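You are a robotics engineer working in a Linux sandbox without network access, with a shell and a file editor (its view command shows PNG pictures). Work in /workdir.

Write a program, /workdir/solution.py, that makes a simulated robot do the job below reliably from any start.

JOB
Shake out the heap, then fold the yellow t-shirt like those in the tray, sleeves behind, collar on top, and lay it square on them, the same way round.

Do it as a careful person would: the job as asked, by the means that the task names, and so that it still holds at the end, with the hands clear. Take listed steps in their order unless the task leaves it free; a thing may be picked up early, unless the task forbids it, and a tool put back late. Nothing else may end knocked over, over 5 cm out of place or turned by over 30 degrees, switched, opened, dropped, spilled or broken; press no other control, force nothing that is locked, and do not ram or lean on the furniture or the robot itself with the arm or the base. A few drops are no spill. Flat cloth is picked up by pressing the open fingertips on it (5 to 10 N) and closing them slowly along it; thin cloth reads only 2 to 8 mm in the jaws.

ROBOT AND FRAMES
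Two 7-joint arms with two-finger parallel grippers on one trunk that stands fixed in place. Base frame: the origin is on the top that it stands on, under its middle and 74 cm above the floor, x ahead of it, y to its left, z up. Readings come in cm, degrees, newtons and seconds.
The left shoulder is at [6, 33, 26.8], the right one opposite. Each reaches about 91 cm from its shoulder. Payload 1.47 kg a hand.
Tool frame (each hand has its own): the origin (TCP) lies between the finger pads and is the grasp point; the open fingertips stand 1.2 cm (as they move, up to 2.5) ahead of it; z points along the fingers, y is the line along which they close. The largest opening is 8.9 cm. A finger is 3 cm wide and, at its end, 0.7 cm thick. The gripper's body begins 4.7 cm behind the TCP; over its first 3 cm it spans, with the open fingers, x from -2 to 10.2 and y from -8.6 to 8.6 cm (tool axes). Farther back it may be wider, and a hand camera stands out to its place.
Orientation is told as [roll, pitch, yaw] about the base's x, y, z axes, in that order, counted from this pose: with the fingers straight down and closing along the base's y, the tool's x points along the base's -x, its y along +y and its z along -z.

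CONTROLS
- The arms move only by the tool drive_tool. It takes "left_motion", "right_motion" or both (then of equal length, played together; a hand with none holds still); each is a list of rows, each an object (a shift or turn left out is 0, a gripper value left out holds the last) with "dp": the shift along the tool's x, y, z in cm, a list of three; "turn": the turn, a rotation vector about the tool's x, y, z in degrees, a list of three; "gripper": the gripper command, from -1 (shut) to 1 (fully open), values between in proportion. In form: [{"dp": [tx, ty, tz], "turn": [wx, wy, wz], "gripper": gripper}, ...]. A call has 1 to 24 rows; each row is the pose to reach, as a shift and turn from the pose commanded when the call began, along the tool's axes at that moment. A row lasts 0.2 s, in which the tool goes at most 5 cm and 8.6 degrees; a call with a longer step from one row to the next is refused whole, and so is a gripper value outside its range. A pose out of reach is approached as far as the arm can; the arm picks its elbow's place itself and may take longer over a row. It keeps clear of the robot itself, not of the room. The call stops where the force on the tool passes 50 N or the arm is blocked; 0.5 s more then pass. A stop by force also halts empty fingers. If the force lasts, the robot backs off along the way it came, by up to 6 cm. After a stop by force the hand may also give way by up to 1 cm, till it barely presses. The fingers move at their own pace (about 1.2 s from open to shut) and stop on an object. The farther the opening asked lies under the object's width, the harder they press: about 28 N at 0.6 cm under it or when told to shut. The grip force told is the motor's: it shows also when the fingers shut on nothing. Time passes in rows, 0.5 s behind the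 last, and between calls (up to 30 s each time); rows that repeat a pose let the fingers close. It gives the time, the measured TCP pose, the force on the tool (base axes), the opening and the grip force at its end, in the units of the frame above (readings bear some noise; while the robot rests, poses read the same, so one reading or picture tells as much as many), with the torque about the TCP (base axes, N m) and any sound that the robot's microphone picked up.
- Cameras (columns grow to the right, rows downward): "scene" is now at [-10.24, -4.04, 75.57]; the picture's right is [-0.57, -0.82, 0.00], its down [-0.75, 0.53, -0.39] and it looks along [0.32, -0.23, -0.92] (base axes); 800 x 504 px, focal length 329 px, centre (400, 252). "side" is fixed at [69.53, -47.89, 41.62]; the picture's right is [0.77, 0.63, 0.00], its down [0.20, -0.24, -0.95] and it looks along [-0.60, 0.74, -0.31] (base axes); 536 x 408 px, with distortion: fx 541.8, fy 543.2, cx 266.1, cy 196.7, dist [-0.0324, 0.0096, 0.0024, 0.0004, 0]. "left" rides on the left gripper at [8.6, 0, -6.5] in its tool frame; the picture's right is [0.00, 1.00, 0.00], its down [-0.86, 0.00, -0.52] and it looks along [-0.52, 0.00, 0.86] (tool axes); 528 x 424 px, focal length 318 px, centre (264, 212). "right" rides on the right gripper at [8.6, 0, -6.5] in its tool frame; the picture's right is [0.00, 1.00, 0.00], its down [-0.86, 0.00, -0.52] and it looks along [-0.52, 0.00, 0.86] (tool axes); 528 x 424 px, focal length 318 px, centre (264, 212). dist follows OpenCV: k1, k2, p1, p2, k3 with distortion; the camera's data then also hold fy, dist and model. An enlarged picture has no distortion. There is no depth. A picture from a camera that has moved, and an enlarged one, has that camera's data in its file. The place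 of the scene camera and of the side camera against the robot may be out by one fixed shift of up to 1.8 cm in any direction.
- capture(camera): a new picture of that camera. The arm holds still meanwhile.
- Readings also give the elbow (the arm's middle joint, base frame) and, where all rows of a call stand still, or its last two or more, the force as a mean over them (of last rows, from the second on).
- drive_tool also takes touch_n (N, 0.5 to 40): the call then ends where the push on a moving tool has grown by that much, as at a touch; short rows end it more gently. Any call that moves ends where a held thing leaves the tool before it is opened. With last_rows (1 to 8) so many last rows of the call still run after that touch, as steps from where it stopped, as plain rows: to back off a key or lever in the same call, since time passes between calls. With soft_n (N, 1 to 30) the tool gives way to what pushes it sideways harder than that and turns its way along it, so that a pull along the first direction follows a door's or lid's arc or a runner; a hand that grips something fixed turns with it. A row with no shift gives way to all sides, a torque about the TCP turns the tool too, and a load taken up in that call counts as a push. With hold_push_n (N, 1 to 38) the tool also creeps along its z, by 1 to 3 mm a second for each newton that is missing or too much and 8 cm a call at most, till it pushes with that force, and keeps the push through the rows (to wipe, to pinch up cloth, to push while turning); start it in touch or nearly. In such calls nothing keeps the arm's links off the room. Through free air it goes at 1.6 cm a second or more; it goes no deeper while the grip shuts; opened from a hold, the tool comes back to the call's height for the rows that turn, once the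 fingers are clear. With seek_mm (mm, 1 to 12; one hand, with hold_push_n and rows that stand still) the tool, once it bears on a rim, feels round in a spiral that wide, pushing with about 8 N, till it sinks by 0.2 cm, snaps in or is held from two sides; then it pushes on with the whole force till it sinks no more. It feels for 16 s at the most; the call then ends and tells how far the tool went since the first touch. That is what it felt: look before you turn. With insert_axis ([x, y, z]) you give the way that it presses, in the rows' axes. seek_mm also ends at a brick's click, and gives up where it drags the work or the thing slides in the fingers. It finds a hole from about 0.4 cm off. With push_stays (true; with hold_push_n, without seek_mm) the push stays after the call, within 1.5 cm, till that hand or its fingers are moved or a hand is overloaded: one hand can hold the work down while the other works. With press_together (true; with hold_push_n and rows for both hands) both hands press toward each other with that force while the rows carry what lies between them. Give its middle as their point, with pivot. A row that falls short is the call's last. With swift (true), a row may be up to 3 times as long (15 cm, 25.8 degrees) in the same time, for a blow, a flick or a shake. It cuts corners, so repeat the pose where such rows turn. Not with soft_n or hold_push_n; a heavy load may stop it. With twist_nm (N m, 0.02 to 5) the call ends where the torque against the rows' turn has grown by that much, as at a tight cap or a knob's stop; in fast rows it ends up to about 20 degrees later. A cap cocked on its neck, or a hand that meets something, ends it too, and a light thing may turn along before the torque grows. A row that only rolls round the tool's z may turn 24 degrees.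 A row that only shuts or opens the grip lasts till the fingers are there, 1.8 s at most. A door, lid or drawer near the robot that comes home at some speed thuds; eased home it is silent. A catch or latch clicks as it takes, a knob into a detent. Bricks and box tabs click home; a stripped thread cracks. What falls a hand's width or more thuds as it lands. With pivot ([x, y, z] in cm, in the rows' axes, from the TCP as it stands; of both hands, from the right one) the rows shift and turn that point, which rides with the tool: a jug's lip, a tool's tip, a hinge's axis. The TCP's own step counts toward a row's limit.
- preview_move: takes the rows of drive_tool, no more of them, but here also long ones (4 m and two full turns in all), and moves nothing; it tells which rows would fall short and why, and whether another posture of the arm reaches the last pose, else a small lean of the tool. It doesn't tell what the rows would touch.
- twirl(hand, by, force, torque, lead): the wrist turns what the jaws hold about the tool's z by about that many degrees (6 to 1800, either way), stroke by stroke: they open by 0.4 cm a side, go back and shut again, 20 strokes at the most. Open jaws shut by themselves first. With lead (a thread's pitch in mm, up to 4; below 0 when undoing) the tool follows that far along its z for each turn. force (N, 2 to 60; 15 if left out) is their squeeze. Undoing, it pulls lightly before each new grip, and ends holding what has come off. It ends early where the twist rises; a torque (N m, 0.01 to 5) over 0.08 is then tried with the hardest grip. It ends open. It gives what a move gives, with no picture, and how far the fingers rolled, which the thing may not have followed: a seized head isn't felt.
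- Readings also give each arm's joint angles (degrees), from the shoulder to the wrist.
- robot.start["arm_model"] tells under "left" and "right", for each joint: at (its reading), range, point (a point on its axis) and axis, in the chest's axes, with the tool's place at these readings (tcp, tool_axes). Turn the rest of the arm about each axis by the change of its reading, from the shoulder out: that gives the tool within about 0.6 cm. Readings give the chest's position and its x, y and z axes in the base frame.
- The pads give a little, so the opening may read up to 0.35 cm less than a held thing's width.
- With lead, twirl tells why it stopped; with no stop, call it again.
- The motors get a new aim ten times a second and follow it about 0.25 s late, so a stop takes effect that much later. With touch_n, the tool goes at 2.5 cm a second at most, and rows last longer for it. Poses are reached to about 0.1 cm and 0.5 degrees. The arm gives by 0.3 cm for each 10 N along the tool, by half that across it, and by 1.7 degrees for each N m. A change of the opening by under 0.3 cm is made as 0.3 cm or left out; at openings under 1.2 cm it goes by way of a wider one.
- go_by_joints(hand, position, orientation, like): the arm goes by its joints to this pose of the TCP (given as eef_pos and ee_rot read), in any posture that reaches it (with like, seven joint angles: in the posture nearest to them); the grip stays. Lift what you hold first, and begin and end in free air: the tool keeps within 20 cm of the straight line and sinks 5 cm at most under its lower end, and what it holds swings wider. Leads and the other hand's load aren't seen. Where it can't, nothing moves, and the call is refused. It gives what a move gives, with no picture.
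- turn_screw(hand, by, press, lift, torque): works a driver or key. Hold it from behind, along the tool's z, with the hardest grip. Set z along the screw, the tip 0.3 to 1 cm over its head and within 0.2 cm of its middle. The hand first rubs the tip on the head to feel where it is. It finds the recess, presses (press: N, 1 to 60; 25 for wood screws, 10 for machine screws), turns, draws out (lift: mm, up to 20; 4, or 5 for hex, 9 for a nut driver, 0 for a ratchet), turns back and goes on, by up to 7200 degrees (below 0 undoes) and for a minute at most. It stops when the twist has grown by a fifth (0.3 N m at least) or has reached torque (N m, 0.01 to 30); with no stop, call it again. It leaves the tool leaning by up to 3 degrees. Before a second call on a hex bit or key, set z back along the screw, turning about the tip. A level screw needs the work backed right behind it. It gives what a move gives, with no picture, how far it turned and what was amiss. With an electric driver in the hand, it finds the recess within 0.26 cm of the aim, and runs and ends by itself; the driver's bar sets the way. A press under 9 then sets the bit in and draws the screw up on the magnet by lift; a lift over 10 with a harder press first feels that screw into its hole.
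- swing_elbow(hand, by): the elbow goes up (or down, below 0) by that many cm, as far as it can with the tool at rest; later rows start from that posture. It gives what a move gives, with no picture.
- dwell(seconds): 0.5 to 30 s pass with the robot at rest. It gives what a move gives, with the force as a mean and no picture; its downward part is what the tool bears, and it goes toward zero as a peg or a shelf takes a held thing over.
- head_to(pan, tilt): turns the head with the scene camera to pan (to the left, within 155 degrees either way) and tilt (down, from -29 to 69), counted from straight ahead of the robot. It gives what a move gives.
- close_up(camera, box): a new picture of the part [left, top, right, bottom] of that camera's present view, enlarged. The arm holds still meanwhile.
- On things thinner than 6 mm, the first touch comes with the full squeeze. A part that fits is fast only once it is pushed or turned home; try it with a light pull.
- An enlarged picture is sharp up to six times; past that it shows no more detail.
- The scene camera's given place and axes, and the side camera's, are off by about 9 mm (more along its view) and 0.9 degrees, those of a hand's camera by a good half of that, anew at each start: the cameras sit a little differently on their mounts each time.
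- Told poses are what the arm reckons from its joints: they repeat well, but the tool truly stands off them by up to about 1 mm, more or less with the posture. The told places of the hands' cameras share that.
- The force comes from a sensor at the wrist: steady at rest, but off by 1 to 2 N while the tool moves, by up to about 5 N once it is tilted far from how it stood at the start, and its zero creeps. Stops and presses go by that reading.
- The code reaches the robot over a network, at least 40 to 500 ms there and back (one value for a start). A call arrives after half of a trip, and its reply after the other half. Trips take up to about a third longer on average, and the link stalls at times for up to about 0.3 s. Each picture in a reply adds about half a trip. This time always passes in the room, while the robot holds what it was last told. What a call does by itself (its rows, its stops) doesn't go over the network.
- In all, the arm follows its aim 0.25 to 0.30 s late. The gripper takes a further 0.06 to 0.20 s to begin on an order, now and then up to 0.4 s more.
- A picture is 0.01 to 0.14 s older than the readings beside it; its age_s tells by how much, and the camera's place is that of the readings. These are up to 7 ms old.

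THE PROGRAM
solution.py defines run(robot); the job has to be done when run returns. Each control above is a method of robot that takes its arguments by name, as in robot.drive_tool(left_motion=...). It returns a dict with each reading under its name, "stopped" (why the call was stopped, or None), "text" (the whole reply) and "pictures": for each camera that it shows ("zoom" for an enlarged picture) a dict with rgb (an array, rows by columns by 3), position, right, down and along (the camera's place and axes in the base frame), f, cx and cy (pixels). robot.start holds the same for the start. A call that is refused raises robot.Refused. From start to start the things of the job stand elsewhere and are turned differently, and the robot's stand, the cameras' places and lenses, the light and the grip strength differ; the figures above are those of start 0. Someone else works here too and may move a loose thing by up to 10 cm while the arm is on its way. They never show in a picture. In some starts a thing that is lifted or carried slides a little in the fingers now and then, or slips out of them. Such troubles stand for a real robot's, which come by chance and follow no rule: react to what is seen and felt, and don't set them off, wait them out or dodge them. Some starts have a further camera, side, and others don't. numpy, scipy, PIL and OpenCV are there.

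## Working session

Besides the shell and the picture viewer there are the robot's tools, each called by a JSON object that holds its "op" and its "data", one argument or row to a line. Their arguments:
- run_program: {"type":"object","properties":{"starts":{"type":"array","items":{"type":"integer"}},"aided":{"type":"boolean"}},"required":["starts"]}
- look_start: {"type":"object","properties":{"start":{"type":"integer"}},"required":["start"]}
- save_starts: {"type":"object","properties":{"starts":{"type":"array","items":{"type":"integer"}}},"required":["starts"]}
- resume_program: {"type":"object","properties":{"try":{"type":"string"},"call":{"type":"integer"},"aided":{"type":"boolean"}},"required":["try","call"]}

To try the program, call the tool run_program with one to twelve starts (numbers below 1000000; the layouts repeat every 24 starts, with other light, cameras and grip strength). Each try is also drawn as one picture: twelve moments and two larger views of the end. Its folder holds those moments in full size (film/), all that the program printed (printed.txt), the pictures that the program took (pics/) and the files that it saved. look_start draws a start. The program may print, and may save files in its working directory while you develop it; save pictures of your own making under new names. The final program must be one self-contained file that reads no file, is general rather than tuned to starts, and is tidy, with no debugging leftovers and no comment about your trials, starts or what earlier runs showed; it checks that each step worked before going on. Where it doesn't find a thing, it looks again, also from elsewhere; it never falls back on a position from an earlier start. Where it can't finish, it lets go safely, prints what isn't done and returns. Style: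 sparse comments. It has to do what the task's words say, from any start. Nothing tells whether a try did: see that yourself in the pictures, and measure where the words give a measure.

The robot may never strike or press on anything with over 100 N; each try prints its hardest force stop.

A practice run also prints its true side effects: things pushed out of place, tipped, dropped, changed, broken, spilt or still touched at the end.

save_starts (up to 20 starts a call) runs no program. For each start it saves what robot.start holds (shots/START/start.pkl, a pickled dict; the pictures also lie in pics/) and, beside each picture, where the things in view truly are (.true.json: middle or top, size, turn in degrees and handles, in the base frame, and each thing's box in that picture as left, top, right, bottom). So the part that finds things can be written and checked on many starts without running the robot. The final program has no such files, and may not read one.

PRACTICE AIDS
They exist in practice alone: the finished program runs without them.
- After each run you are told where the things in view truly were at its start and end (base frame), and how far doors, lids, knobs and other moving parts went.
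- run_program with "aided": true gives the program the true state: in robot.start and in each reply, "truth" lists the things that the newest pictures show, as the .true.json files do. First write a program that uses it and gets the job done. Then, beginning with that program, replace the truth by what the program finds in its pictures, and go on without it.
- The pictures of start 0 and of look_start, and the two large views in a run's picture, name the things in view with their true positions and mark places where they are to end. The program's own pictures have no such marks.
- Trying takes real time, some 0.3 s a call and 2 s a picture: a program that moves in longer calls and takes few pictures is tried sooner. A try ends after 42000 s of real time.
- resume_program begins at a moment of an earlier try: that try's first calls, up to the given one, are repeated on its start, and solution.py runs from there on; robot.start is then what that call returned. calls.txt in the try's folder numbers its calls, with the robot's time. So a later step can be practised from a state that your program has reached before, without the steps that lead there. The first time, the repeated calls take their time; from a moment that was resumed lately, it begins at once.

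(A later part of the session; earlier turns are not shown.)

```bash
cd /workdir && cat src/d_job.py
```

```text
AIMS = [(0, 62), (155, 69), (-155, 69), (75, 66), (-75, 66)]
ROUNDS = 4
HALF_FOLD, ROUNDED_EDGES, TOLERANCE = 36.8, 1.0, 2.3
HEM_ZONE, SLEEVE_ZONE = (0, 20), (24, 44)


def aims_at(xy):
    """The head's aims, the likeliest for this place first."""
    return sorted(AIMS[:3], key=lambda aim: abs(wrap(aim[0] - bearing(xy)))) + AIMS[3:]


class Job:
    """Each stage looks at the shirt, then either finds its goal reached or makes one move toward it."""

    def __init__(self, robot):
        self.arms = Arms(robot)
        self.head, self.hands = Head(self.arms), Handler(self.arms)
        self.behind, self.sighted = False, set()
        self.table = self.ground = self.spreading = self.folding = self.shirt = None
        self.shaken, self.missed = False, []
        globals()["FIX"] = lambda: (self.head.correction, self.head.gains)  # DEV

    def face(self, behind, hands=HANDS):
        """Takes the hands to the front or the back, where the camera is first matched to the fingertips."""
        self.arms.park(behind, hands)
        if behind in self.sighted:
            return
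        self.sighted.add(behind)
        for x, y in ((-30, 15), (-50, 9)) if behind else ((34, 26), (52, 9)):
            goals = {hand: pose((x, y * SIDE[hand]), 14, azimuth(hand, (x, y * SIDE[hand])), (0, 35 * SIDE[hand]))
                     for hand in hands}
            self.arms.follow(self.arms.route({hand: swing(hand, self.arms.tip(hand), goal, 3)
                                              for hand, goal in goals.items()}).stages[0], 6.0)
            self.head.look(*aims_at((x, y))[0])
            for hand in hands:
                self.head.sight_fingertips(hand)
        print("calib", np.round(self.head.correction, 3).tolist(), len(self.head.sightings), np.abs(self.head.misses(self.head.correction)).max())  # DEV
        self.arms.park(behind, hands)

    def find_pile(self, near):
        for aim in aims_at(near):
            rough = find_pile(self.head.look(*aim), PILE_TOP)
            if rough and self.head.shows(rough.outline.points):
                pile = find_pile(self.head.zoom(lifted(rough.outline.points, PILE_TOP), 6), PILE_TOP)
                if pile:
                    pile.size += ROUNDED_EDGES
                    print("pile", pile.frame.origin, pile.frame.angle, pile.size)  # DEV
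                    return pile
        raise GiveUp("the pile in the tray was not found")

    def survey(self):
        self.arms.park(False)
        self.head.look()
        self.head.balance_white()
        front = self.head.wide
        near = self.find_pile((1, 0)).frame.origin
        self.behind = bool(near[0] < 5)
        self.face(self.behind)
        self.table = Table(self.head.view(front), self.head.look(*AIMS[1]) if self.behind else None)
        self.table.pile = self.find_pile(near)
        self.ground = Ground(self.table, self.behind)
        self.spreading, self.folding = self.ground.folding_places()
        print("table", self.table.front, self.table.back, self.table.left, self.table.right, "place", self.folding.origin, self.folding.angle)  # DEV
        return True

    def see(self, z=0.6, near=None):
        for aim in aims_at(self.spreading.origin if near is None else near):
            rough = find_shirt(self.head.look(*aim), self.table, z)
            if rough and self.head.shows(rough.points):
                view = self.head.zoom(lifted(rough.points, z), 4)
                print("SEE")  # DEV
                return Sight(view, find_shirt(view, self.table, z) or rough)
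        raise GiveUp("the yellow shirt was not found on the table")

    def take(self, sight, *moves, margin=-4):
        def confirm():
            if sight.has_moved(self.head.look(*self.head.aim), self.table):
                raise Setback("the shirt has been moved")
        return self.hands.take(moves, margin, confirm)

    def best_cuff(self, sight, hand, weights=1.0):
        """The score and grip of the edge that is most like a cuff, among those that suit the hand."""
        points = sight.outline.points
        open_ground = (self.table.clear(points + 2.5 * sight.outline.outward(1.5)) > 2) & (self.table.inside(points) > 1)
        radius = length(points - SHOULDER[hand][:2])
        scores = (sight.cuffs() + 0.01) * weights * open_ground * np.interp(radius, (16, 23, 69, 80), (0.01, 1, 1, 0.01))
        for point in self.missed:
            scores *= np.interp(length(points - point), (4, 6), (0.4, 1))
        if not open_ground.any():
            return 0.0, Grip(sight.outline.centre, self.table.pile.frame.v, z=PILE_TOP + 2)
        print("cuff", hand, scores.max(), sight.edge(scores.argmax()))  # DEV
        return scores.max(), Grip(*sight.edge(scores.argmax()))

    def draw_out(self, sight):
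        """Lifts the shirt by a cuff and lays it out on the working side; gives the hand, which keeps its hold."""
        lead, other = self.ground.sides
        hand = other if self.best_cuff(sight, other)[0] > 1.3 * self.best_cuff(sight, lead)[0] else lead
        if (sight.outline.centre[0] < -3) != self.behind:
            self.face(not self.behind, [hand])
            sight = self.see(near=sight.outline.centre)
        _, grip = self.best_cuff(sight, hand)
        self.missed.append(grip.point)
        lift, lay = self.take(sight, dragging(hand, grip, self.ground.dragging_line(hand)))
        self.hands.carry(lift, 7.0)
        self.missed.clear()
        self.hands.carry(lay, 5.0)
        return hand

    def stretch_and_shake(self):
        """Shakes the shirt out between both hands and lays it down."""
        def hanger(limit=99.0, slack=0.0):
            points = {hand: self.arms.tip(hand)[XY] for hand in self.ground.sides}
            width = min(length(np.subtract(*points.values())) - slack, limit)
            return Hanger(points, width, 30, self.spreading.moved(35))

        loose = hanger(limit=39)
        self.hands.carry(*self.hands.ways(loose.lift(-17)), 6.0)
        self.hands.carry(*self.hands.ways(hanger().ways([(loose.goal.moved(-17), loose.height, 54)])), touch_n=3.5)
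        taut = hanger(slack=2.5)
        print("span", taut.width + 2.5)  # DEV
        shake, lay = self.hands.ways(taut.shake(-17), taut.lay(-1))
        self.hands.carry(shake, 13.0)
        self.hands.carry(lay, 5.0)

    def far_cuff(self, sight, held):
        """Weights for the outline of a trailing shirt: its free cuff is at the far end, on the side of the print."""
        points, chest = sight.outline.points, sight.chest_print()
        far = length(points - held)
        weights = np.interp(far.max() - far, (2.5, 7, 20), (1, 0.15, 0.01))
        if len(chest) > 1:
            line = Frame(held, bearing(sight.outline.centre - held))
            side = np.clip(line.local(chest.mean(0))[0] / 3, -1, 1)
            weights *= np.interp(side * line.local(points)[:, 0], (-5, -1), (0.2, 1))
        return weights

    def hang_by_cuffs(self, sight):
        """Ends with the hem in view. If a corner of the hem was taken instead, the other cuff comes to lie free."""
        first = self.draw_out(sight)
        second = OTHER[first]
        wipes = {hand: 5 * side * self.spreading.u for hand, side in self.ground.sides.items()}
        sight = self.see()
        _, grip = self.best_cuff(sight, second, self.far_cuff(sight, self.arms.tip(first)[XY]))
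        for _ in range(2):
            self.take(sight, Move({second: grip}))
            self.stretch_and_shake()
            held = [self.arms.tip(hand)[XY] for hand in (first, second)]
            self.hands.release({second: wipes[second]}, 3.2)
            self.arms.park(self.behind, [second])
            sight = self.see()
            distances = [length(sight.outline.points - point) for point in held]
            score, grip = self.best_cuff(sight, second, (distances[0] > 25) & (distances[1] > 12))
            if sight.hem_side() or score < 0.6:
                break
        self.hands.release({first: wipes[first]}, 3.2)

    def hang_by_hem(self, sight, hem, ends):
        """Shakes the shirt out by its hem and lays it face down, or crosswise if the hands have to change over."""
        def move(order, goal, trail=1):
            held = dict(zip(self.ground.sides, order))
            goal = Frame(goal.moved(1.5).origin, goal.angle + 180 * (trail < 0))
            hanger = Hanger({hand: grip.point for hand, grip in held.items()}, length(ends[1] - ends[0]) - 4.2, 42, goal)
            return Move(held, hanger.lift(20 * trail), hanger.shake(20 * trail), hanger.lay(trail))

        grips = [Grip(sight.edge_near(end - 2.4 * side * hem.u)[0], -hem.v) for end, side in zip(ends, (-1, 1))]
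        grips = grips[::-1] if sight.face_up() else grips
        goal = self.spreading
        if abs(wrap(between(grips[0].point, grips[1].point).angle - self.ground.angle)) < 110:
            moves = [move(grips, goal)]
        else:
            goal = self.ground.turning_place()
            moves = [move(grips[::-1], goal, trail) for trail in (0.75, -0.75)]
        lift, shake, lay = self.take(sight, *moves)
        self.shirt, self.shaken = None, False
        self.hands.carry(lift, 6.0)
        self.hands.carry(shake, 13.0)
        self.hands.carry(lay)
        self.hands.release({hand: -2.5 * goal.v for hand in HANDS})
        self.shirt, self.shaken = goal, goal is self.spreading

    def lies_flat(self, sight):
        frame = sight.fit(self.shirt, BODY)
        misfit, sleeves = sight.misfit(frame, BODY), [sight.extent(frame, side, *SLEEVE_ZONE) for side in (-1, 1)]
        print("flat", frame.origin, frame.angle, misfit.mean(), misfit.max(), sleeves, sight.face_up())  # DEV
        if misfit.mean() < 1.5:
            self.shirt = frame
        return (misfit.mean() < 0.6 and misfit.max() < 3 and min(sleeves) > 16.5 and not sight.face_up()
                and length(frame.place(BODY) - self.spreading.place(BODY)).max() < 7)

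    def shake_out(self):
        sight = self.see()
        if self.shaken and self.lies_flat(sight):
            return True
        hem = sight.hem(self.shirt)
        print("hem", hem and hem[1].tolist(), sight.face_up())  # DEV
        if hem and self.table.clear(hem[1] - 2 * hem[0].v).min() > 0:
            try:
                return self.hang_by_hem(sight, *hem)
            except OutOfReach:
                pass
        self.shirt, self.shaken = None, False
        return self.hang_by_cuffs(sight)

    def crease(self):
        return self.table.pile.size[0] / 2

    def follow_shirt(self, sight):
        """Refits the shirt's frame to those of its edges that are not folded in."""
        model = [BODY[np.abs(BODY[:, 0]) < self.crease() - 1]]
        model += [BODY[side * BODY[:, 0] > 15] for side in (-1, 1) if sight.extent(self.shirt, side, 15, 22) > 14]
        self.shirt = sight.fit(self.shirt, np.vstack(model), 3.0)
        misfit = sight.misfit(self.shirt, model[0])
        print("fit", self.shirt.origin, self.shirt.angle, misfit.mean(), misfit.max(), np.array([[sight.extent(self.shirt, s, *b) for b in ((0, 5), (10, 20), (24, 32), (32, 44))] for s in (-1, 1)]).round(1).tolist())  # DEV
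        if misfit.mean() > 1.0:
            raise Spoilt("the shirt has lost its shape")

    def side_grips(self, sight, side):
        """Grips on the sleeve and beside the hem, as far as these still lie out."""
        shirt, grips = self.shirt, []
        u, v = sight.outermost(shirt, side, *SLEEVE_ZONE)
        if u > self.crease() + 3:
            edge, normal = sight.edge_near(shirt.place((side * u, np.clip(v - 2, 31, 33.5) if u > 16.4 else v)))
            grips.append(Grip(edge, normal + 0.5 * side * shirt.u, 1.6))
        u = sight.extent(shirt, side, 2.5, 4.5)
        if u > self.crease() + 4:
            grips.append(Grip(shirt.place((side * u, 3.5)), side * shirt.u, 1.9))
        return grips

    def fold_side(self, sight, side, grips):
        """Folds with both hands if they reach, else with the nearer one, the sleeve first."""
        def arcs(shirt, points, raised=0.7):
            ways = {}
            for hand, point in points.items():
                u, v = shirt.local(point)
                end = shirt.place((side * (2 * crease + (0.2 if v > 20 else -0.6) - raised / 10) - u, v))
                if len(points) < len(grips):
                    ways[hand] = sweeping_arc(point, end + 0.06 * length(end - point) * shirt.v - 0.8 * side * shirt.u, 2.5)
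                else:
                    ways[hand] = fold_arc(point, end, 2.5 if v > 20 else 1.9, raised)
            return ways

        def move(hands):
            held = dict(zip(hands, grips))
            if not draw:
                return Move(held, arcs(shirt, {hand: grip.point for hand, grip in held.items()}))
            ways = {hand: drawing(grip.point, draw * side * shirt.u) for hand, grip in held.items()}
            ends = {hand: way[-1][XY] for hand, way in ways.items()}
            return Move(held, ways, arcs(shirt.moved(0, side * draw), ends, DRAW_HEIGHT))

        shirt, crease, stages = self.shirt, self.crease(), None
        opposite = sight.extent(shirt, -side, 10, 40)
        if opposite < crease + 4:
            crease -= np.clip(opposite - crease - 0.4, -0.4, 1.2)
        draw = side * shirt.local(self.folding.origin)[0]
        draw = min(draw, DRAW + 2) * (draw > 4)
        if len(grips) == 2:
            with contextlib.suppress(OutOfReach):
                stages = self.take(sight, move(HANDS), move(HANDS[::-1]), margin=-2 if draw else 1.5)
        if not stages:
            draw = 0
            stages = self.take(sight, *(move([hand]) for hand in HANDS))
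        print("side", side, list(stages[0]), [shirt.local(g.point) for g in grips], draw, crease)  # DEV
        self.shirt = shirt.moved(0, side * draw)
        self.hands.carry(stages[0])
        if draw:
            trailing_edges = shirt.local(sight.outline.points[::4])
            trailing_edges = trailing_edges[np.abs(side * trailing_edges[:, 0] + 6) < 11]
            self.shirt = self.see().fit(self.shirt, trailing_edges, 3.0)
            print("drawn", shirt.local(self.shirt.origin), self.shirt.angle - shirt.angle)  # DEV
            points = {hand: self.arms.tip(hand)[XY] for hand in HANDS}
            self.hands.carry(*self.hands.ways(arcs(self.shirt, points, DRAW_HEIGHT)))
        self.hands.release({hand: -3.5 * side * shirt.u for hand in stages[0]})

    def fold_sides(self):
        sight = self.see()
        self.follow_shirt(sight)
        first = int(np.sign(self.spreading.local(self.folding.origin)[0]))
        for side in (first, -first):
            grips = self.side_grips(sight, side)
            if grips:
                return self.fold_side(sight, side, grips)
        return True

    def is_packet(self, packet):
        print("packet", packet.frame.origin, packet.frame.angle, packet.size, packet.fill)  # DEV
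        return np.abs(packet.size - self.table.pile.size).max() < TOLERANCE and packet.fill > 0.84

    def fold_in_half(self):
        sight = self.see(1.2)
        if self.is_packet(Packet(sight.outline, self.shirt.angle)):
            return True
        self.follow_shirt(sight)
        shirt = self.shirt
        grips = {hand: Grip(shirt.place((side * (sight.extent(shirt, side, 1, 6) - 2.6), 0)), -shirt.v, 2.6, 8)
                 for hand, side in self.ground.sides.items()}
        shoulders = [side * sight.extent(shirt, side, 30, 42) for side in (-1, 1)]
        apart = length(np.subtract(*(grip.point for grip in grips.values())))
        apart = np.clip(np.ptp(shoulders) - 5.2, apart - 1.5, apart)
        arcs = {hand: fold_arc(grips[hand].point, shirt.place((np.mean(shoulders) + side * apart / 2, 2.6 + HALF_FOLD)), 3)
                for hand, side in self.ground.sides.items()}
        self.hands.carry(*self.take(sight, Move(grips, arcs)))
        self.hands.release({hand: 2.5 * shirt.v for hand in grips})

    def stack(self):
        """Takes the packet at its fold and lays it over onto the pile, which brings the collar on top."""
        pile = self.table.pile = self.find_pile(self.table.pile.frame.origin)
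        sight = self.see(1.2)
        packet = Packet(sight.outline, self.shirt.angle)
        if not self.is_packet(packet):
            raise Spoilt("the folded shirt has come apart")
        fold = packet.frame.moved(-packet.size[1] / 2)
        grips = {hand: Grip(fold.place((side * (sight.extent(fold, side, 1, 6) - 2.4), 0)), -fold.v, 4, 8, 0.9)
                 for hand, side in self.ground.sides.items()}
        points = {hand: grip.point for hand, grip in grips.items()}
        goal = Frame(pile.frame.place((0, 3.5 - packet.size[1] / 2)), pile.frame.angle + 180)
        hanger = Hanger(points, length(np.subtract(*points.values())), 20.5, goal)
        peel, lay = self.take(sight, Move(grips, hanger.peel(-hanger.drop), hanger.lay(-1, PILE_TOP + 2.1)))
        print("stack end", [w[-1] for w in lay.values()])  # DEV
        if min(self.arms.width(hand) for hand in HANDS) < 0.5:
            self.hands.release({hand: -2 * fold.v for hand in HANDS}, 3.2)
            raise Setback("not all layers are in the fingers")
        self.hands.carry(peel)
        self.hands.carry(lay, 2.5)
        self.hands.release({hand: 3 * goal.v for hand in grips})
        self.arms.park(self.behind)
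        laid = Packet(self.see(PILE_TOP + 2.4, pile.frame.origin).outline, pile.frame.angle)
        local = pile.frame.local(laid.outline.points)
        edges = np.array([-local.min(0), local.max(0)]) - pile.size / 2
        print("edges", edges.ravel(), laid.frame.angle - pile.frame.angle, laid.size, laid.fill)  # DEV
        on_pile(self)  # DEV
        if np.abs(edges).max() > TOLERANCE + 0.3 or abs(wrap(laid.frame.angle - pile.frame.angle)) > 10 or laid.fill < 0.84:
            raise Spoilt("the shirt does not lie square on the pile")
        return True

    def let_go(self):
        """Lays down whatever hangs from the hands, then opens and lifts them."""
        hanging = [hand for hand in self.ground.sides if self.hands.holds(hand) and self.arms.tip(hand)[Z] > 10][:1] \
            if self.ground else []
        for hand in sorted(HANDS, key=lambda hand: hand in hanging):
            with contextlib.suppress(Setback):
                if hand in hanging:
                    tip, line = self.arms.tip(hand), self.ground.dragging_line(hand)
                    turn = azimuth(hand, line.place((0, DIAGONAL / 2))) - tip[HEADING]
                    self.arms.park(self.behind, [OTHER[hand]])
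                    for ways in self.hands.ways(*trailing(hand, pose(tip, tip[Z], 0), line, turn)):
                        self.arms.follow(ways, 6.0)
            with contextlib.suppress(Setback):
                if self.hands.holds(hand) or self.arms.tip(hand)[Z] < 10:
                    self.hands.release({hand: (0, 0)})

    def complete(self, stage, moves):
        for _ in range(moves + 1):
            print("STAGE", stage.__name__)  # DEV
            try:
                if stage():
                    return
            except Setback as setback:
                print(f"Trying again: {setback}.")
                self.let_go()
            self.arms.park(self.behind)
            checkpoint(self, stage)  # DEV
        raise Spoilt("a step failed again and again")

    def work(self):
        self.complete(self.survey, 2)
        for _ in range(ROUNDS):
            try:
                for stage, moves in ((self.shake_out, 10), (self.fold_sides, 7), (self.fold_in_half, 3), (self.stack, 3)):
                    if skip(stage): continue  # DEV
                    self.complete(stage, moves)
                return
            except Spoilt as spoilt:
                print(f"Starting over: {spoilt}.")
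                restart(self)  # DEV
                self.shaken = False
        raise GiveUp("the shirt would not fold neatly")


def run(robot):
    job = Job(robot)
    try:
        job.work()
        print("The shirt is folded and lies on the pile.")
    except (GiveUp, Spoilt, robot.Refused) as reason:
        job.let_go()
        job.arms.park(job.behind)
        print(f"The shirt is not neatly folded on the pile: {reason}.")
```

```bash
cd /workdir && cat src/a_motion.py
```

```text
"""Shake out a heaped t-shirt, fold it and stack it on the pile in the tray.

Units are cm, degrees and newtons, in the robot's base frame.
"""
import contextlib
import itertools
import re

import cv2
import numpy as np
from scipy import ndimage
from scipy.optimize import least_squares
from scipy.spatial import cKDTree
from scipy.spatial.transform import Rotation

HANDS = ("left", "right")
OTHER = {"left": "right", "right": "left"}
SIDE = {"left": 1, "right": -1}
SHOULDER = {hand: np.array([6.0, 33.0 * SIDE[hand], 26.8]) for hand in HANDS}
UPPER_ARM, FOREARM, WRIST_OFFSET, HAND_LENGTH = 29.8, 35.1, 7.6, 24.7
FULL_OPENING = 8.9
TOOL_DOWN = np.diag([-1.0, 1.0, -1.0])

# A pose is [x, y, z, heading of the tool's x, lean of the wrist to x and to y, opening].
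XY, Z, HEADING, LEAN, OPENING = slice(0, 2), 2, 3, slice(4, 6), 6


class Setback(Exception):
    """A step did not work; the job can go on from a fresh look."""


class OutOfReach(Setback):
    """The arms cannot do a move; nothing has been moved."""


class Spoilt(Exception):
    """The shirt has to be shaken out again."""


class GiveUp(Exception):
    """The job cannot be finished."""


def unit(vector):
    vector = np.asarray(vector, float)
    return vector / np.maximum(np.linalg.norm(vector, axis=-1, keepdims=True), 1e-9)


def length(vector):
    return np.linalg.norm(vector, axis=-1)


def direction(angle):
    return np.stack([np.cos(np.radians(angle)), np.sin(np.radians(angle))], -1)


def bearing(vector):
    vector = np.asarray(vector, float)
    return np.degrees(np.arctan2(vector[..., 1], vector[..., 0]))


def wrap(angle):
    return (angle + 180) % 360 - 180


def pose(xy, z, heading, lean=(0, 0), opening=0.0):
    return np.array([xy[0], xy[1], z, heading, lean[0], lean[1], opening], float)


def altered(base, xy=None, z=None, heading=None, lean=None, opening=None):
    result = base.copy()
    for index, value in ((XY, xy), (Z, z), (HEADING, heading), (LEAN, lean), (OPENING, opening)):
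        if value is not None:
            result[index] = value
    return result


def tool_axes(poses):
    zero = np.zeros_like(poses[..., 0])
    tilt = Rotation.from_rotvec(np.stack([-poses[..., 5], poses[..., 4], zero], -1), degrees=True)
    spin = Rotation.from_rotvec(np.stack([zero, zero, poses[..., HEADING] + 180], -1), degrees=True)
    return (tilt * spin).as_matrix() @ TOOL_DOWN


def tip_reach(opening):
    """How far the fingertips stand ahead of the TCP."""
    return 5.5 * np.sqrt(1 - (opening / 11 - 0.164) ** 2) - 3.0


def at_tips(poses, sign=1):
    """Poses of the TCP as poses of the point between the fingertips, or back with sign -1."""
    result = np.array(poses, float)
    result[..., :3] += sign * tip_reach(result[..., OPENING:]) * tool_axes(result)[..., 2]
    return result


def azimuth(hand, xy):
    """Bearing from the shoulder, continuous on the way through the robot's middle."""
    inward = -70 * SIDE[hand]
    return wrap(bearing(np.asarray(xy)[..., :2] - SHOULDER[hand][:2]) - inward) + inward


def rest_pose(hand, behind=False):
    x, y, z = (-20, 27, 34) if behind else (30, 50, 24)
    return pose((x, y * SIDE[hand]), z, azimuth(hand, (x, y * SIDE[hand])), opening=3.0)


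def swing(hand, start, goal, count=6):
    """Way points from start to goal round the arm's own column, tucked in where they pass the mast."""
    def polar(at):
        return np.r_[azimuth(hand, at), length(at[XY] - SHOULDER[hand][:2]), at[2:]]

    knots, marks = [polar(start), polar(goal)], [0, 1]
    behind = [abs(knot[0]) > 105 for knot in knots]
    if behind[0] != behind[1]:
        turns = [knot[HEADING] - knot[0] for knot in knots]
        for share, angle in zip((1 / 3, 2 / 3), (135, 75) if behind[0] else (75, 135)):
            angle *= -SIDE[hand]
            knots.insert(-1, pose((angle, 19.5), max(start[Z], goal[Z]), angle + np.interp(share, (0, 1), turns),
                                  opening=goal[OPENING]))
        marks = np.linspace(0, 1, 4)
    way = np.stack([np.interp(np.linspace(0, 1, count + 1)[1:], marks, column) for column in np.transpose(knots)], -1)
    way[:, XY] = SHOULDER[hand][:2] + way[:, 1:2] * direction(way[:, 0])
    return list(way)


def subdivide(ways, step, turn):
    """Cuts the hands' ways (start included) into common rows."""
    ways = {hand: np.array(way) for hand, way in ways.items()}
    need = 1e-3
    for way in ways.values():
        change = np.diff(way, axis=0)
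        spin, tilt = np.abs(change[:, HEADING]), length(change[:, LEAN])
        angle = np.hypot(spin + 0.4 * np.minimum(spin, tilt), tilt)
        need = np.maximum(need, np.maximum(length(change[:, :3]) / step, angle / turn))
    marks = np.concatenate([i + np.arange(1, n + 1) / n for i, n in enumerate(np.ceil(need))])
    return {hand: np.stack([np.interp(marks, np.arange(len(way)), column) for column in way.T], -1)
            for hand, way in ways.items()}


def arm_spheres(hand, poses):
    """A rough sphere model of the arm with its elbow up, and its margin to the joint limits."""
    axes = tool_axes(poses)
    tool_x, tool_y, tool_z = axes[..., 0], axes[..., 1], axes[..., 2]
    tcp, shoulder = poses[:, :3], SHOULDER[hand]
    top = tcp - HAND_LENGTH * tool_z
    outward = unit((top - shoulder) * (1, 1, 0))
    across = np.cross((0, 0, 1), outward)
    offset = unit(np.cross(across, tool_z))
    for _ in range(2):
        wrist = top + WRIST_OFFSET * offset
        span = length(wrist - shoulder)[:, None]
        line = unit(wrist - shoulder)
        foot = np.clip((span ** 2 + UPPER_ARM ** 2 - FOREARM ** 2) / (2 * span), -29, 29)
        up = unit(np.cross(line, across))
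        elbow = shoulder + foot * line + np.sqrt(UPPER_ARM ** 2 - foot ** 2) * up
        forearm = unit(elbow - wrist)
        forearm = unit(forearm + 0.23 * np.cross(across, forearm))
        offset = unit(forearm - tool_z * np.sum(forearm * tool_z, -1, keepdims=True) + 0.1 * offset)
    roll = np.degrees(np.arccos(np.clip(-np.sum(offset * tool_x, -1), -1, 1)))
    roll = np.maximum(roll, np.abs(poses[:, HEADING] - azimuth(hand, top)) - 30)
    bend = np.degrees(np.arccos(np.clip(-np.sum(forearm * tool_z, -1), -1, 1)))
    downward = np.degrees(np.arcsin(np.clip(np.sum(np.cross(forearm, across) * tool_z, -1), -1, 1)))
    limits = np.min([span[:, 0] - 12.5, 64.5 - span[:, 0], (172 - roll) / 6, (bend - 10) / 3,
                     downward / 3 + 1, (200 - np.abs(azimuth(hand, top))) / 3], axis=0)
    body = tcp - 8 * tool_z
    spheres = [(tcp, 2.5), (body + 4 * tool_y, 3.5), (body - 4 * tool_y, 3.5),
               (body + 10 * tool_x, 2.8), (tcp - 16 * tool_z, 4.5), (top, 5), (wrist, 5.5)]
    spheres += [(wrist + share * (elbow - wrist), 5.5) for share in (0.25, 0.5, 0.75, 1)]
    spheres += [((elbow + shoulder) / 2, 7)]
    return np.stack([np.c_[centre, np.full(len(poses), radius)] for centre, radius in spheres], 1), limits


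MAST = np.array([(0, 0, 2, 4.8), (3, 0, 8, 3), (-7, 0, 6, 4), (-12.2, 0, 76.5, 6)]
                + [(np.interp(z, (12, 28, 42, 56, 70), (-0.4, -5, -7.3, -6.9, -13.4)), 0, z,
                    np.interp(z, (12, 28, 42, 56, 70), (1.4, 2.3, 0.1, 6.2, 3.1))) for z in range(12, 70, 5)])
MAST_BERTH = np.outer((0, 0, 0, 0, 0, -0.9, 2.2, 2, -0.7, -1, 5.5, 0), (0, 0, 0, 1))
COLUMNS = {hand: np.array([(*SHOULDER[hand][:2], z, r) for z, r in ((2, 6.5), (10, 6), (18, 6), (27, 9))])
           for hand in HANDS}
LEANS = np.vstack([(0, 0)] + [size * direction(np.arange(count) * 360 / count)
                              for size, count in ((9, 8), (18, 12), (28, 12), (42, 12), (60, 12))])


def gap(spheres, others):
    spheres, others = spheres[..., :, None, :].astype(np.float32), others[..., None, :, :].astype(np.float32)
    apart = np.sqrt(sum((spheres[..., axis] - others[..., axis]) ** 2 for axis in range(3)))
    return (apart - spheres[..., 3] - others[..., 3]).min(axis=(-1, -2))


def arm_room(hand, poses):
    """The arm's spheres, and its least room in cm to the trunk, the table and the joint limits."""
    spheres, limits = arm_spheres(hand, poses.reshape(-1, 7))
    height = (spheres[:, 1:, 2] - spheres[:, 1:, 3]).min(1)
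    room = np.min([limits, 2 * height - 3, gap(spheres + MAST_BERTH, MAST), gap(spheres, COLUMNS[OTHER[hand]]),
                   gap(spheres[:, :6], COLUMNS[hand])], axis=0)
    return spheres.reshape(poses.shape[:-1] + (-1, 4)), room.reshape(poses.shape[:-1])


def cheapest_chain(costs, changes):
    total, trail = costs[0], []
    for cost in costs[1:]:
        trail.append((total + changes).argmin(1))
        total = (total + changes).min(1) + cost
    chain = [total.argmin()]
    for before in trail[::-1]:
        chain.append(before[chain[-1]])
    return chain[::-1]


class Posture:
    """The leans open to one hand along a way of its fingertips; the first pose is kept as it is."""

    def __init__(self, hand, tips):
        options = np.repeat(np.array(tips)[:, None], len(LEANS), 1)
        pinching = (options[..., Z] < 4) & (options[..., OPENING] > 3.5)
        closing = direction(options[..., HEADING] + 90)
        rocking = np.sum(closing * LEANS, -1)
        options[..., LEAN] += LEANS - (pinching * np.clip(rocking, -7, 7))[..., None] * closing
        self.options = at_tips(options.reshape(-1, 7), -1).reshape(options.shape)
        self.spheres, self.room = arm_room(hand, self.options)
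        self.effort = length(LEANS) / 60 + (length(LEANS) / 60) ** 2 + pinching * ((rocking / 13) ** 4 + (length(LEANS) / 30) ** 4)
        self.effort[0, 1:] = 1e6
        self.doubt = 1.5 * pinching[:, :1]

    def choose(self, other=None):
        room = self.room if other is None else np.minimum(self.room, gap(self.spheres, other[:, None]))
        costs = self.effort + np.maximum(3 + self.doubt - room, 0) ** 2 / 2
        self.chain = np.arange(len(costs)), cheapest_chain(costs, (length(LEANS - LEANS[:, None]) / 25) ** 2)
        self.way, self.margins, self.cost = self.options[self.chain], room[self.chain], costs[self.chain][1:].sum()
        return self.spheres[self.chain]

    def distrust(self, index):
        """Asks for more room round a pose that the arm turned out not to reach."""
        self.doubt[max(index - 1, 1):index + 2] += 2
        self.effort[index, self.chain[1][index]] += 10


class Route:
    """Ways for the hands' postures, cut into stages, with the tools leant so that the arms keep clear."""

    def __init__(self, starts, postures, counts):
        self.starts, self.postures, self.counts = starts, postures, counts
        spheres = {hand: postures[hand].choose() if hand in postures else arm_room(hand, starts[hand][None])[0]
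                   for hand in HANDS}
        for hand in [*postures, *postures][:2 * len(postures) - 1]:
            spheres[hand] = postures[hand].choose(spheres[OTHER[hand]])
        cuts = np.cumsum([1, *counts])
        self.ways = {hand: posture.way for hand, posture in postures.items()}
        self.stages = [{hand: list(way[start:end]) for hand, way in self.ways.items()}
                       for start, end in zip(cuts, cuts[1:])]
        self.margin = min(posture.margins[1:].min() for posture in postures.values())
        self.cost = sum(posture.cost for posture in postures.values())

    def replanned(self):
        return Route(self.starts, self.postures, self.counts)

    def landmarks(self, count):
        """The indices of the poses that best describe the route."""
        points = np.hstack([way[:, :6] * (1, 1, 1, 0.15, 0.4, 0.4) for way in self.ways.values()])
        kept = list(range(len(points)))
        while len(kept) > count + 1:
            before, at, after = points[kept[:-2]], points[kept[1:-1]], points[kept[2:]]
            del kept[1 + np.argmin(length(at - before) + length(after - at) - 0.9 * length(after - before))]
        return kept[1:]


class Arms:
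    """Moves the hands along ways, which are lists of poses, one list a hand."""

    def __init__(self, robot):
        self.robot = robot
        self.state = robot.start
        self.opening = {hand: self.width(hand) for hand in HANDS}

    def call(self, name, **arguments):
        reply = getattr(self.robot, name)(**arguments)
        if "left_eef_pos" in reply:
            self.state = reply
        return reply

    def width(self, hand):
        return self.state[hand + "_width"]

    def force(self, hand):
        return np.array(self.state[hand + "_ft_force"], float)

    def at(self, hand):
        """The commanded pose: the measured one less what the arm gives under its load."""
        turn = Rotation.from_euler("xyz", self.state[hand + "_ee_rot"], degrees=True)
        axes = turn.as_matrix() @ TOOL_DOWN
        position = np.array(self.state[hand + "_eef_pos"]) - 0.025 * self.force(hand)
        lean = unit(-axes[:2, 2]) * np.degrees(np.arccos(np.clip(-axes[2, 2], -1, 1)))
        heading = bearing(Rotation.from_rotvec([lean[1], -lean[0], 0], degrees=True).apply(axes[:, 0]))
        near = azimuth(hand, position) + SIDE[hand] * self.state[hand + "_joint angles"][6]
        return pose(position, position[2], near + wrap(heading - near), lean, self.opening[hand])

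    def motions(self, rows):
        result = {}
        for hand, poses in rows.items():
            start = self.at(hand)
            frame = tool_axes(start)
            shifts = (poses[:, :3] - start[:3]) @ frame
            turns = Rotation.from_matrix(frame.T @ tool_axes(poses)).as_rotvec(degrees=True)
            grips = np.clip(2 * poses[:, OPENING] / FULL_OPENING - 1, -1, 1)
            result[hand + "_motion"] = [{"dp": dp.tolist(), "turn": turn.tolist(), "gripper": float(grip)}
                                        for dp, turn, grip in zip(shifts, turns, grips)]
        return result

    def follow(self, ways, step=4.0, **options):
        """Step is the travel a row; longer ones are run swiftly. A row that falls short is skipped."""
        if step > 4.2:
            options["swift"] = True
        skips = 0
        while any(len(way) for way in ways.values()):
            rows = subdivide({hand: [self.at(hand), *way] for hand, way in ways.items()},
                             step, min(2.2 * step, 22) if step > 4.2 else 7.0)
            total = len(next(iter(rows.values())))
            count = -(-total // -(-total // 24))
            try:
                reply = self.call("drive_tool", **self.motions({hand: rows[hand][:count] for hand in rows}), **options)
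            except self.robot.Refused as refusal:
                raise Setback(f"a move was refused: {refusal}")
            short = re.search(r"out of reach[^:]*: row (\d+)", reply["text"])
            if short and int(short[1]) < count:
                count, skips = int(short[1]), skips + 1
            self.opening.update({hand: poses[count - 1, OPENING] for hand, poses in rows.items()})
            if reply["stopped"] and "touch_n" in options:
                return
            if reply["stopped"] or skips > 6:
                raise Setback(reply["stopped"] or "the way is out of reach")
            ways = {hand: poses[count:] for hand, poses in rows.items()}
        if any(length(self.at(hand)[XY] - poses[-1, XY]) > 2 for hand, poses in rows.items()):
            raise Setback("a hand did not arrive")

    def vetted(self, route, tries=6):
        """The route, replanned till the robot's own preview finds it in reach, or None."""
        for _ in range(tries):
            route = route.replanned()
            marks = route.landmarks(24)
            try:
                reply = self.call("preview_move", **self.motions({hand: way[marks] for hand, way in route.ways.items()}))
            except self.robot.Refused:
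                return route if route.margin > 0 else None
            short = re.findall(r"(left|right) hand would fall short: row (\d+)", reply["text"])
            if not short:
                return route
            for hand, row in short:
                print("short", hand, marks[int(row) - 1], route.ways[hand][marks[int(row) - 1]], route.postures[hand].margins[marks[int(row) - 1]])  # DEV
                route.postures[hand].distrust(marks[int(row) - 1])
        return None

    def poses(self):
        return {hand: self.at(hand) for hand in HANDS}

    def tip(self, hand):
        return at_tips(self.at(hand))

    def route(self, tips):
        postures = {hand: Posture(hand, [self.tip(hand), *way]) for hand, way in tips.items()}
        return Route(self.poses(), postures, [len(next(iter(tips.values())))])

    def park(self, behind, hands=HANDS):
        """Takes the hands out of the camera's way, elbows up and wrists unwound."""
        goals = {hand: rest_pose(hand, behind) for hand in hands}
        far = [hand for hand in hands if length(self.at(hand)[:4] - goals[hand][:4]) > 3]
        while far:
            ways = {hand: swing(hand, self.tip(hand), at_tips(goals[hand])) for hand in far}
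            route = self.route(ways)
            if route.margin < 2:
                route = max([route] + [self.route({hand: ways[hand]}) for hand in far], key=lambda r: r.margin)
            try:
                self.follow(route.stages[0], 9.0)
            except Setback:
                pass
            far = [hand for hand in far if hand not in route.stages[0]]
        for hand, goal in goals.items():
            angles = self.state[hand + "_joint angles"]
            if max(abs(angles[2]), abs(angles[4])) > 25 or length(self.at(hand)[:4] - goal[:4]) > 10:
                like = [-SIDE[hand] * float(goal[HEADING]), -35.0, 0.0, 140.0, 0.0, 75.0, 0.0]
                try:
                    self.call("go_by_joints", hand=hand, position=goal[:3].tolist(),
                              orientation=[0.0, 0.0, float(wrap(goal[HEADING] + 180))], like=like)
                except self.robot.Refused:
                    pass
```

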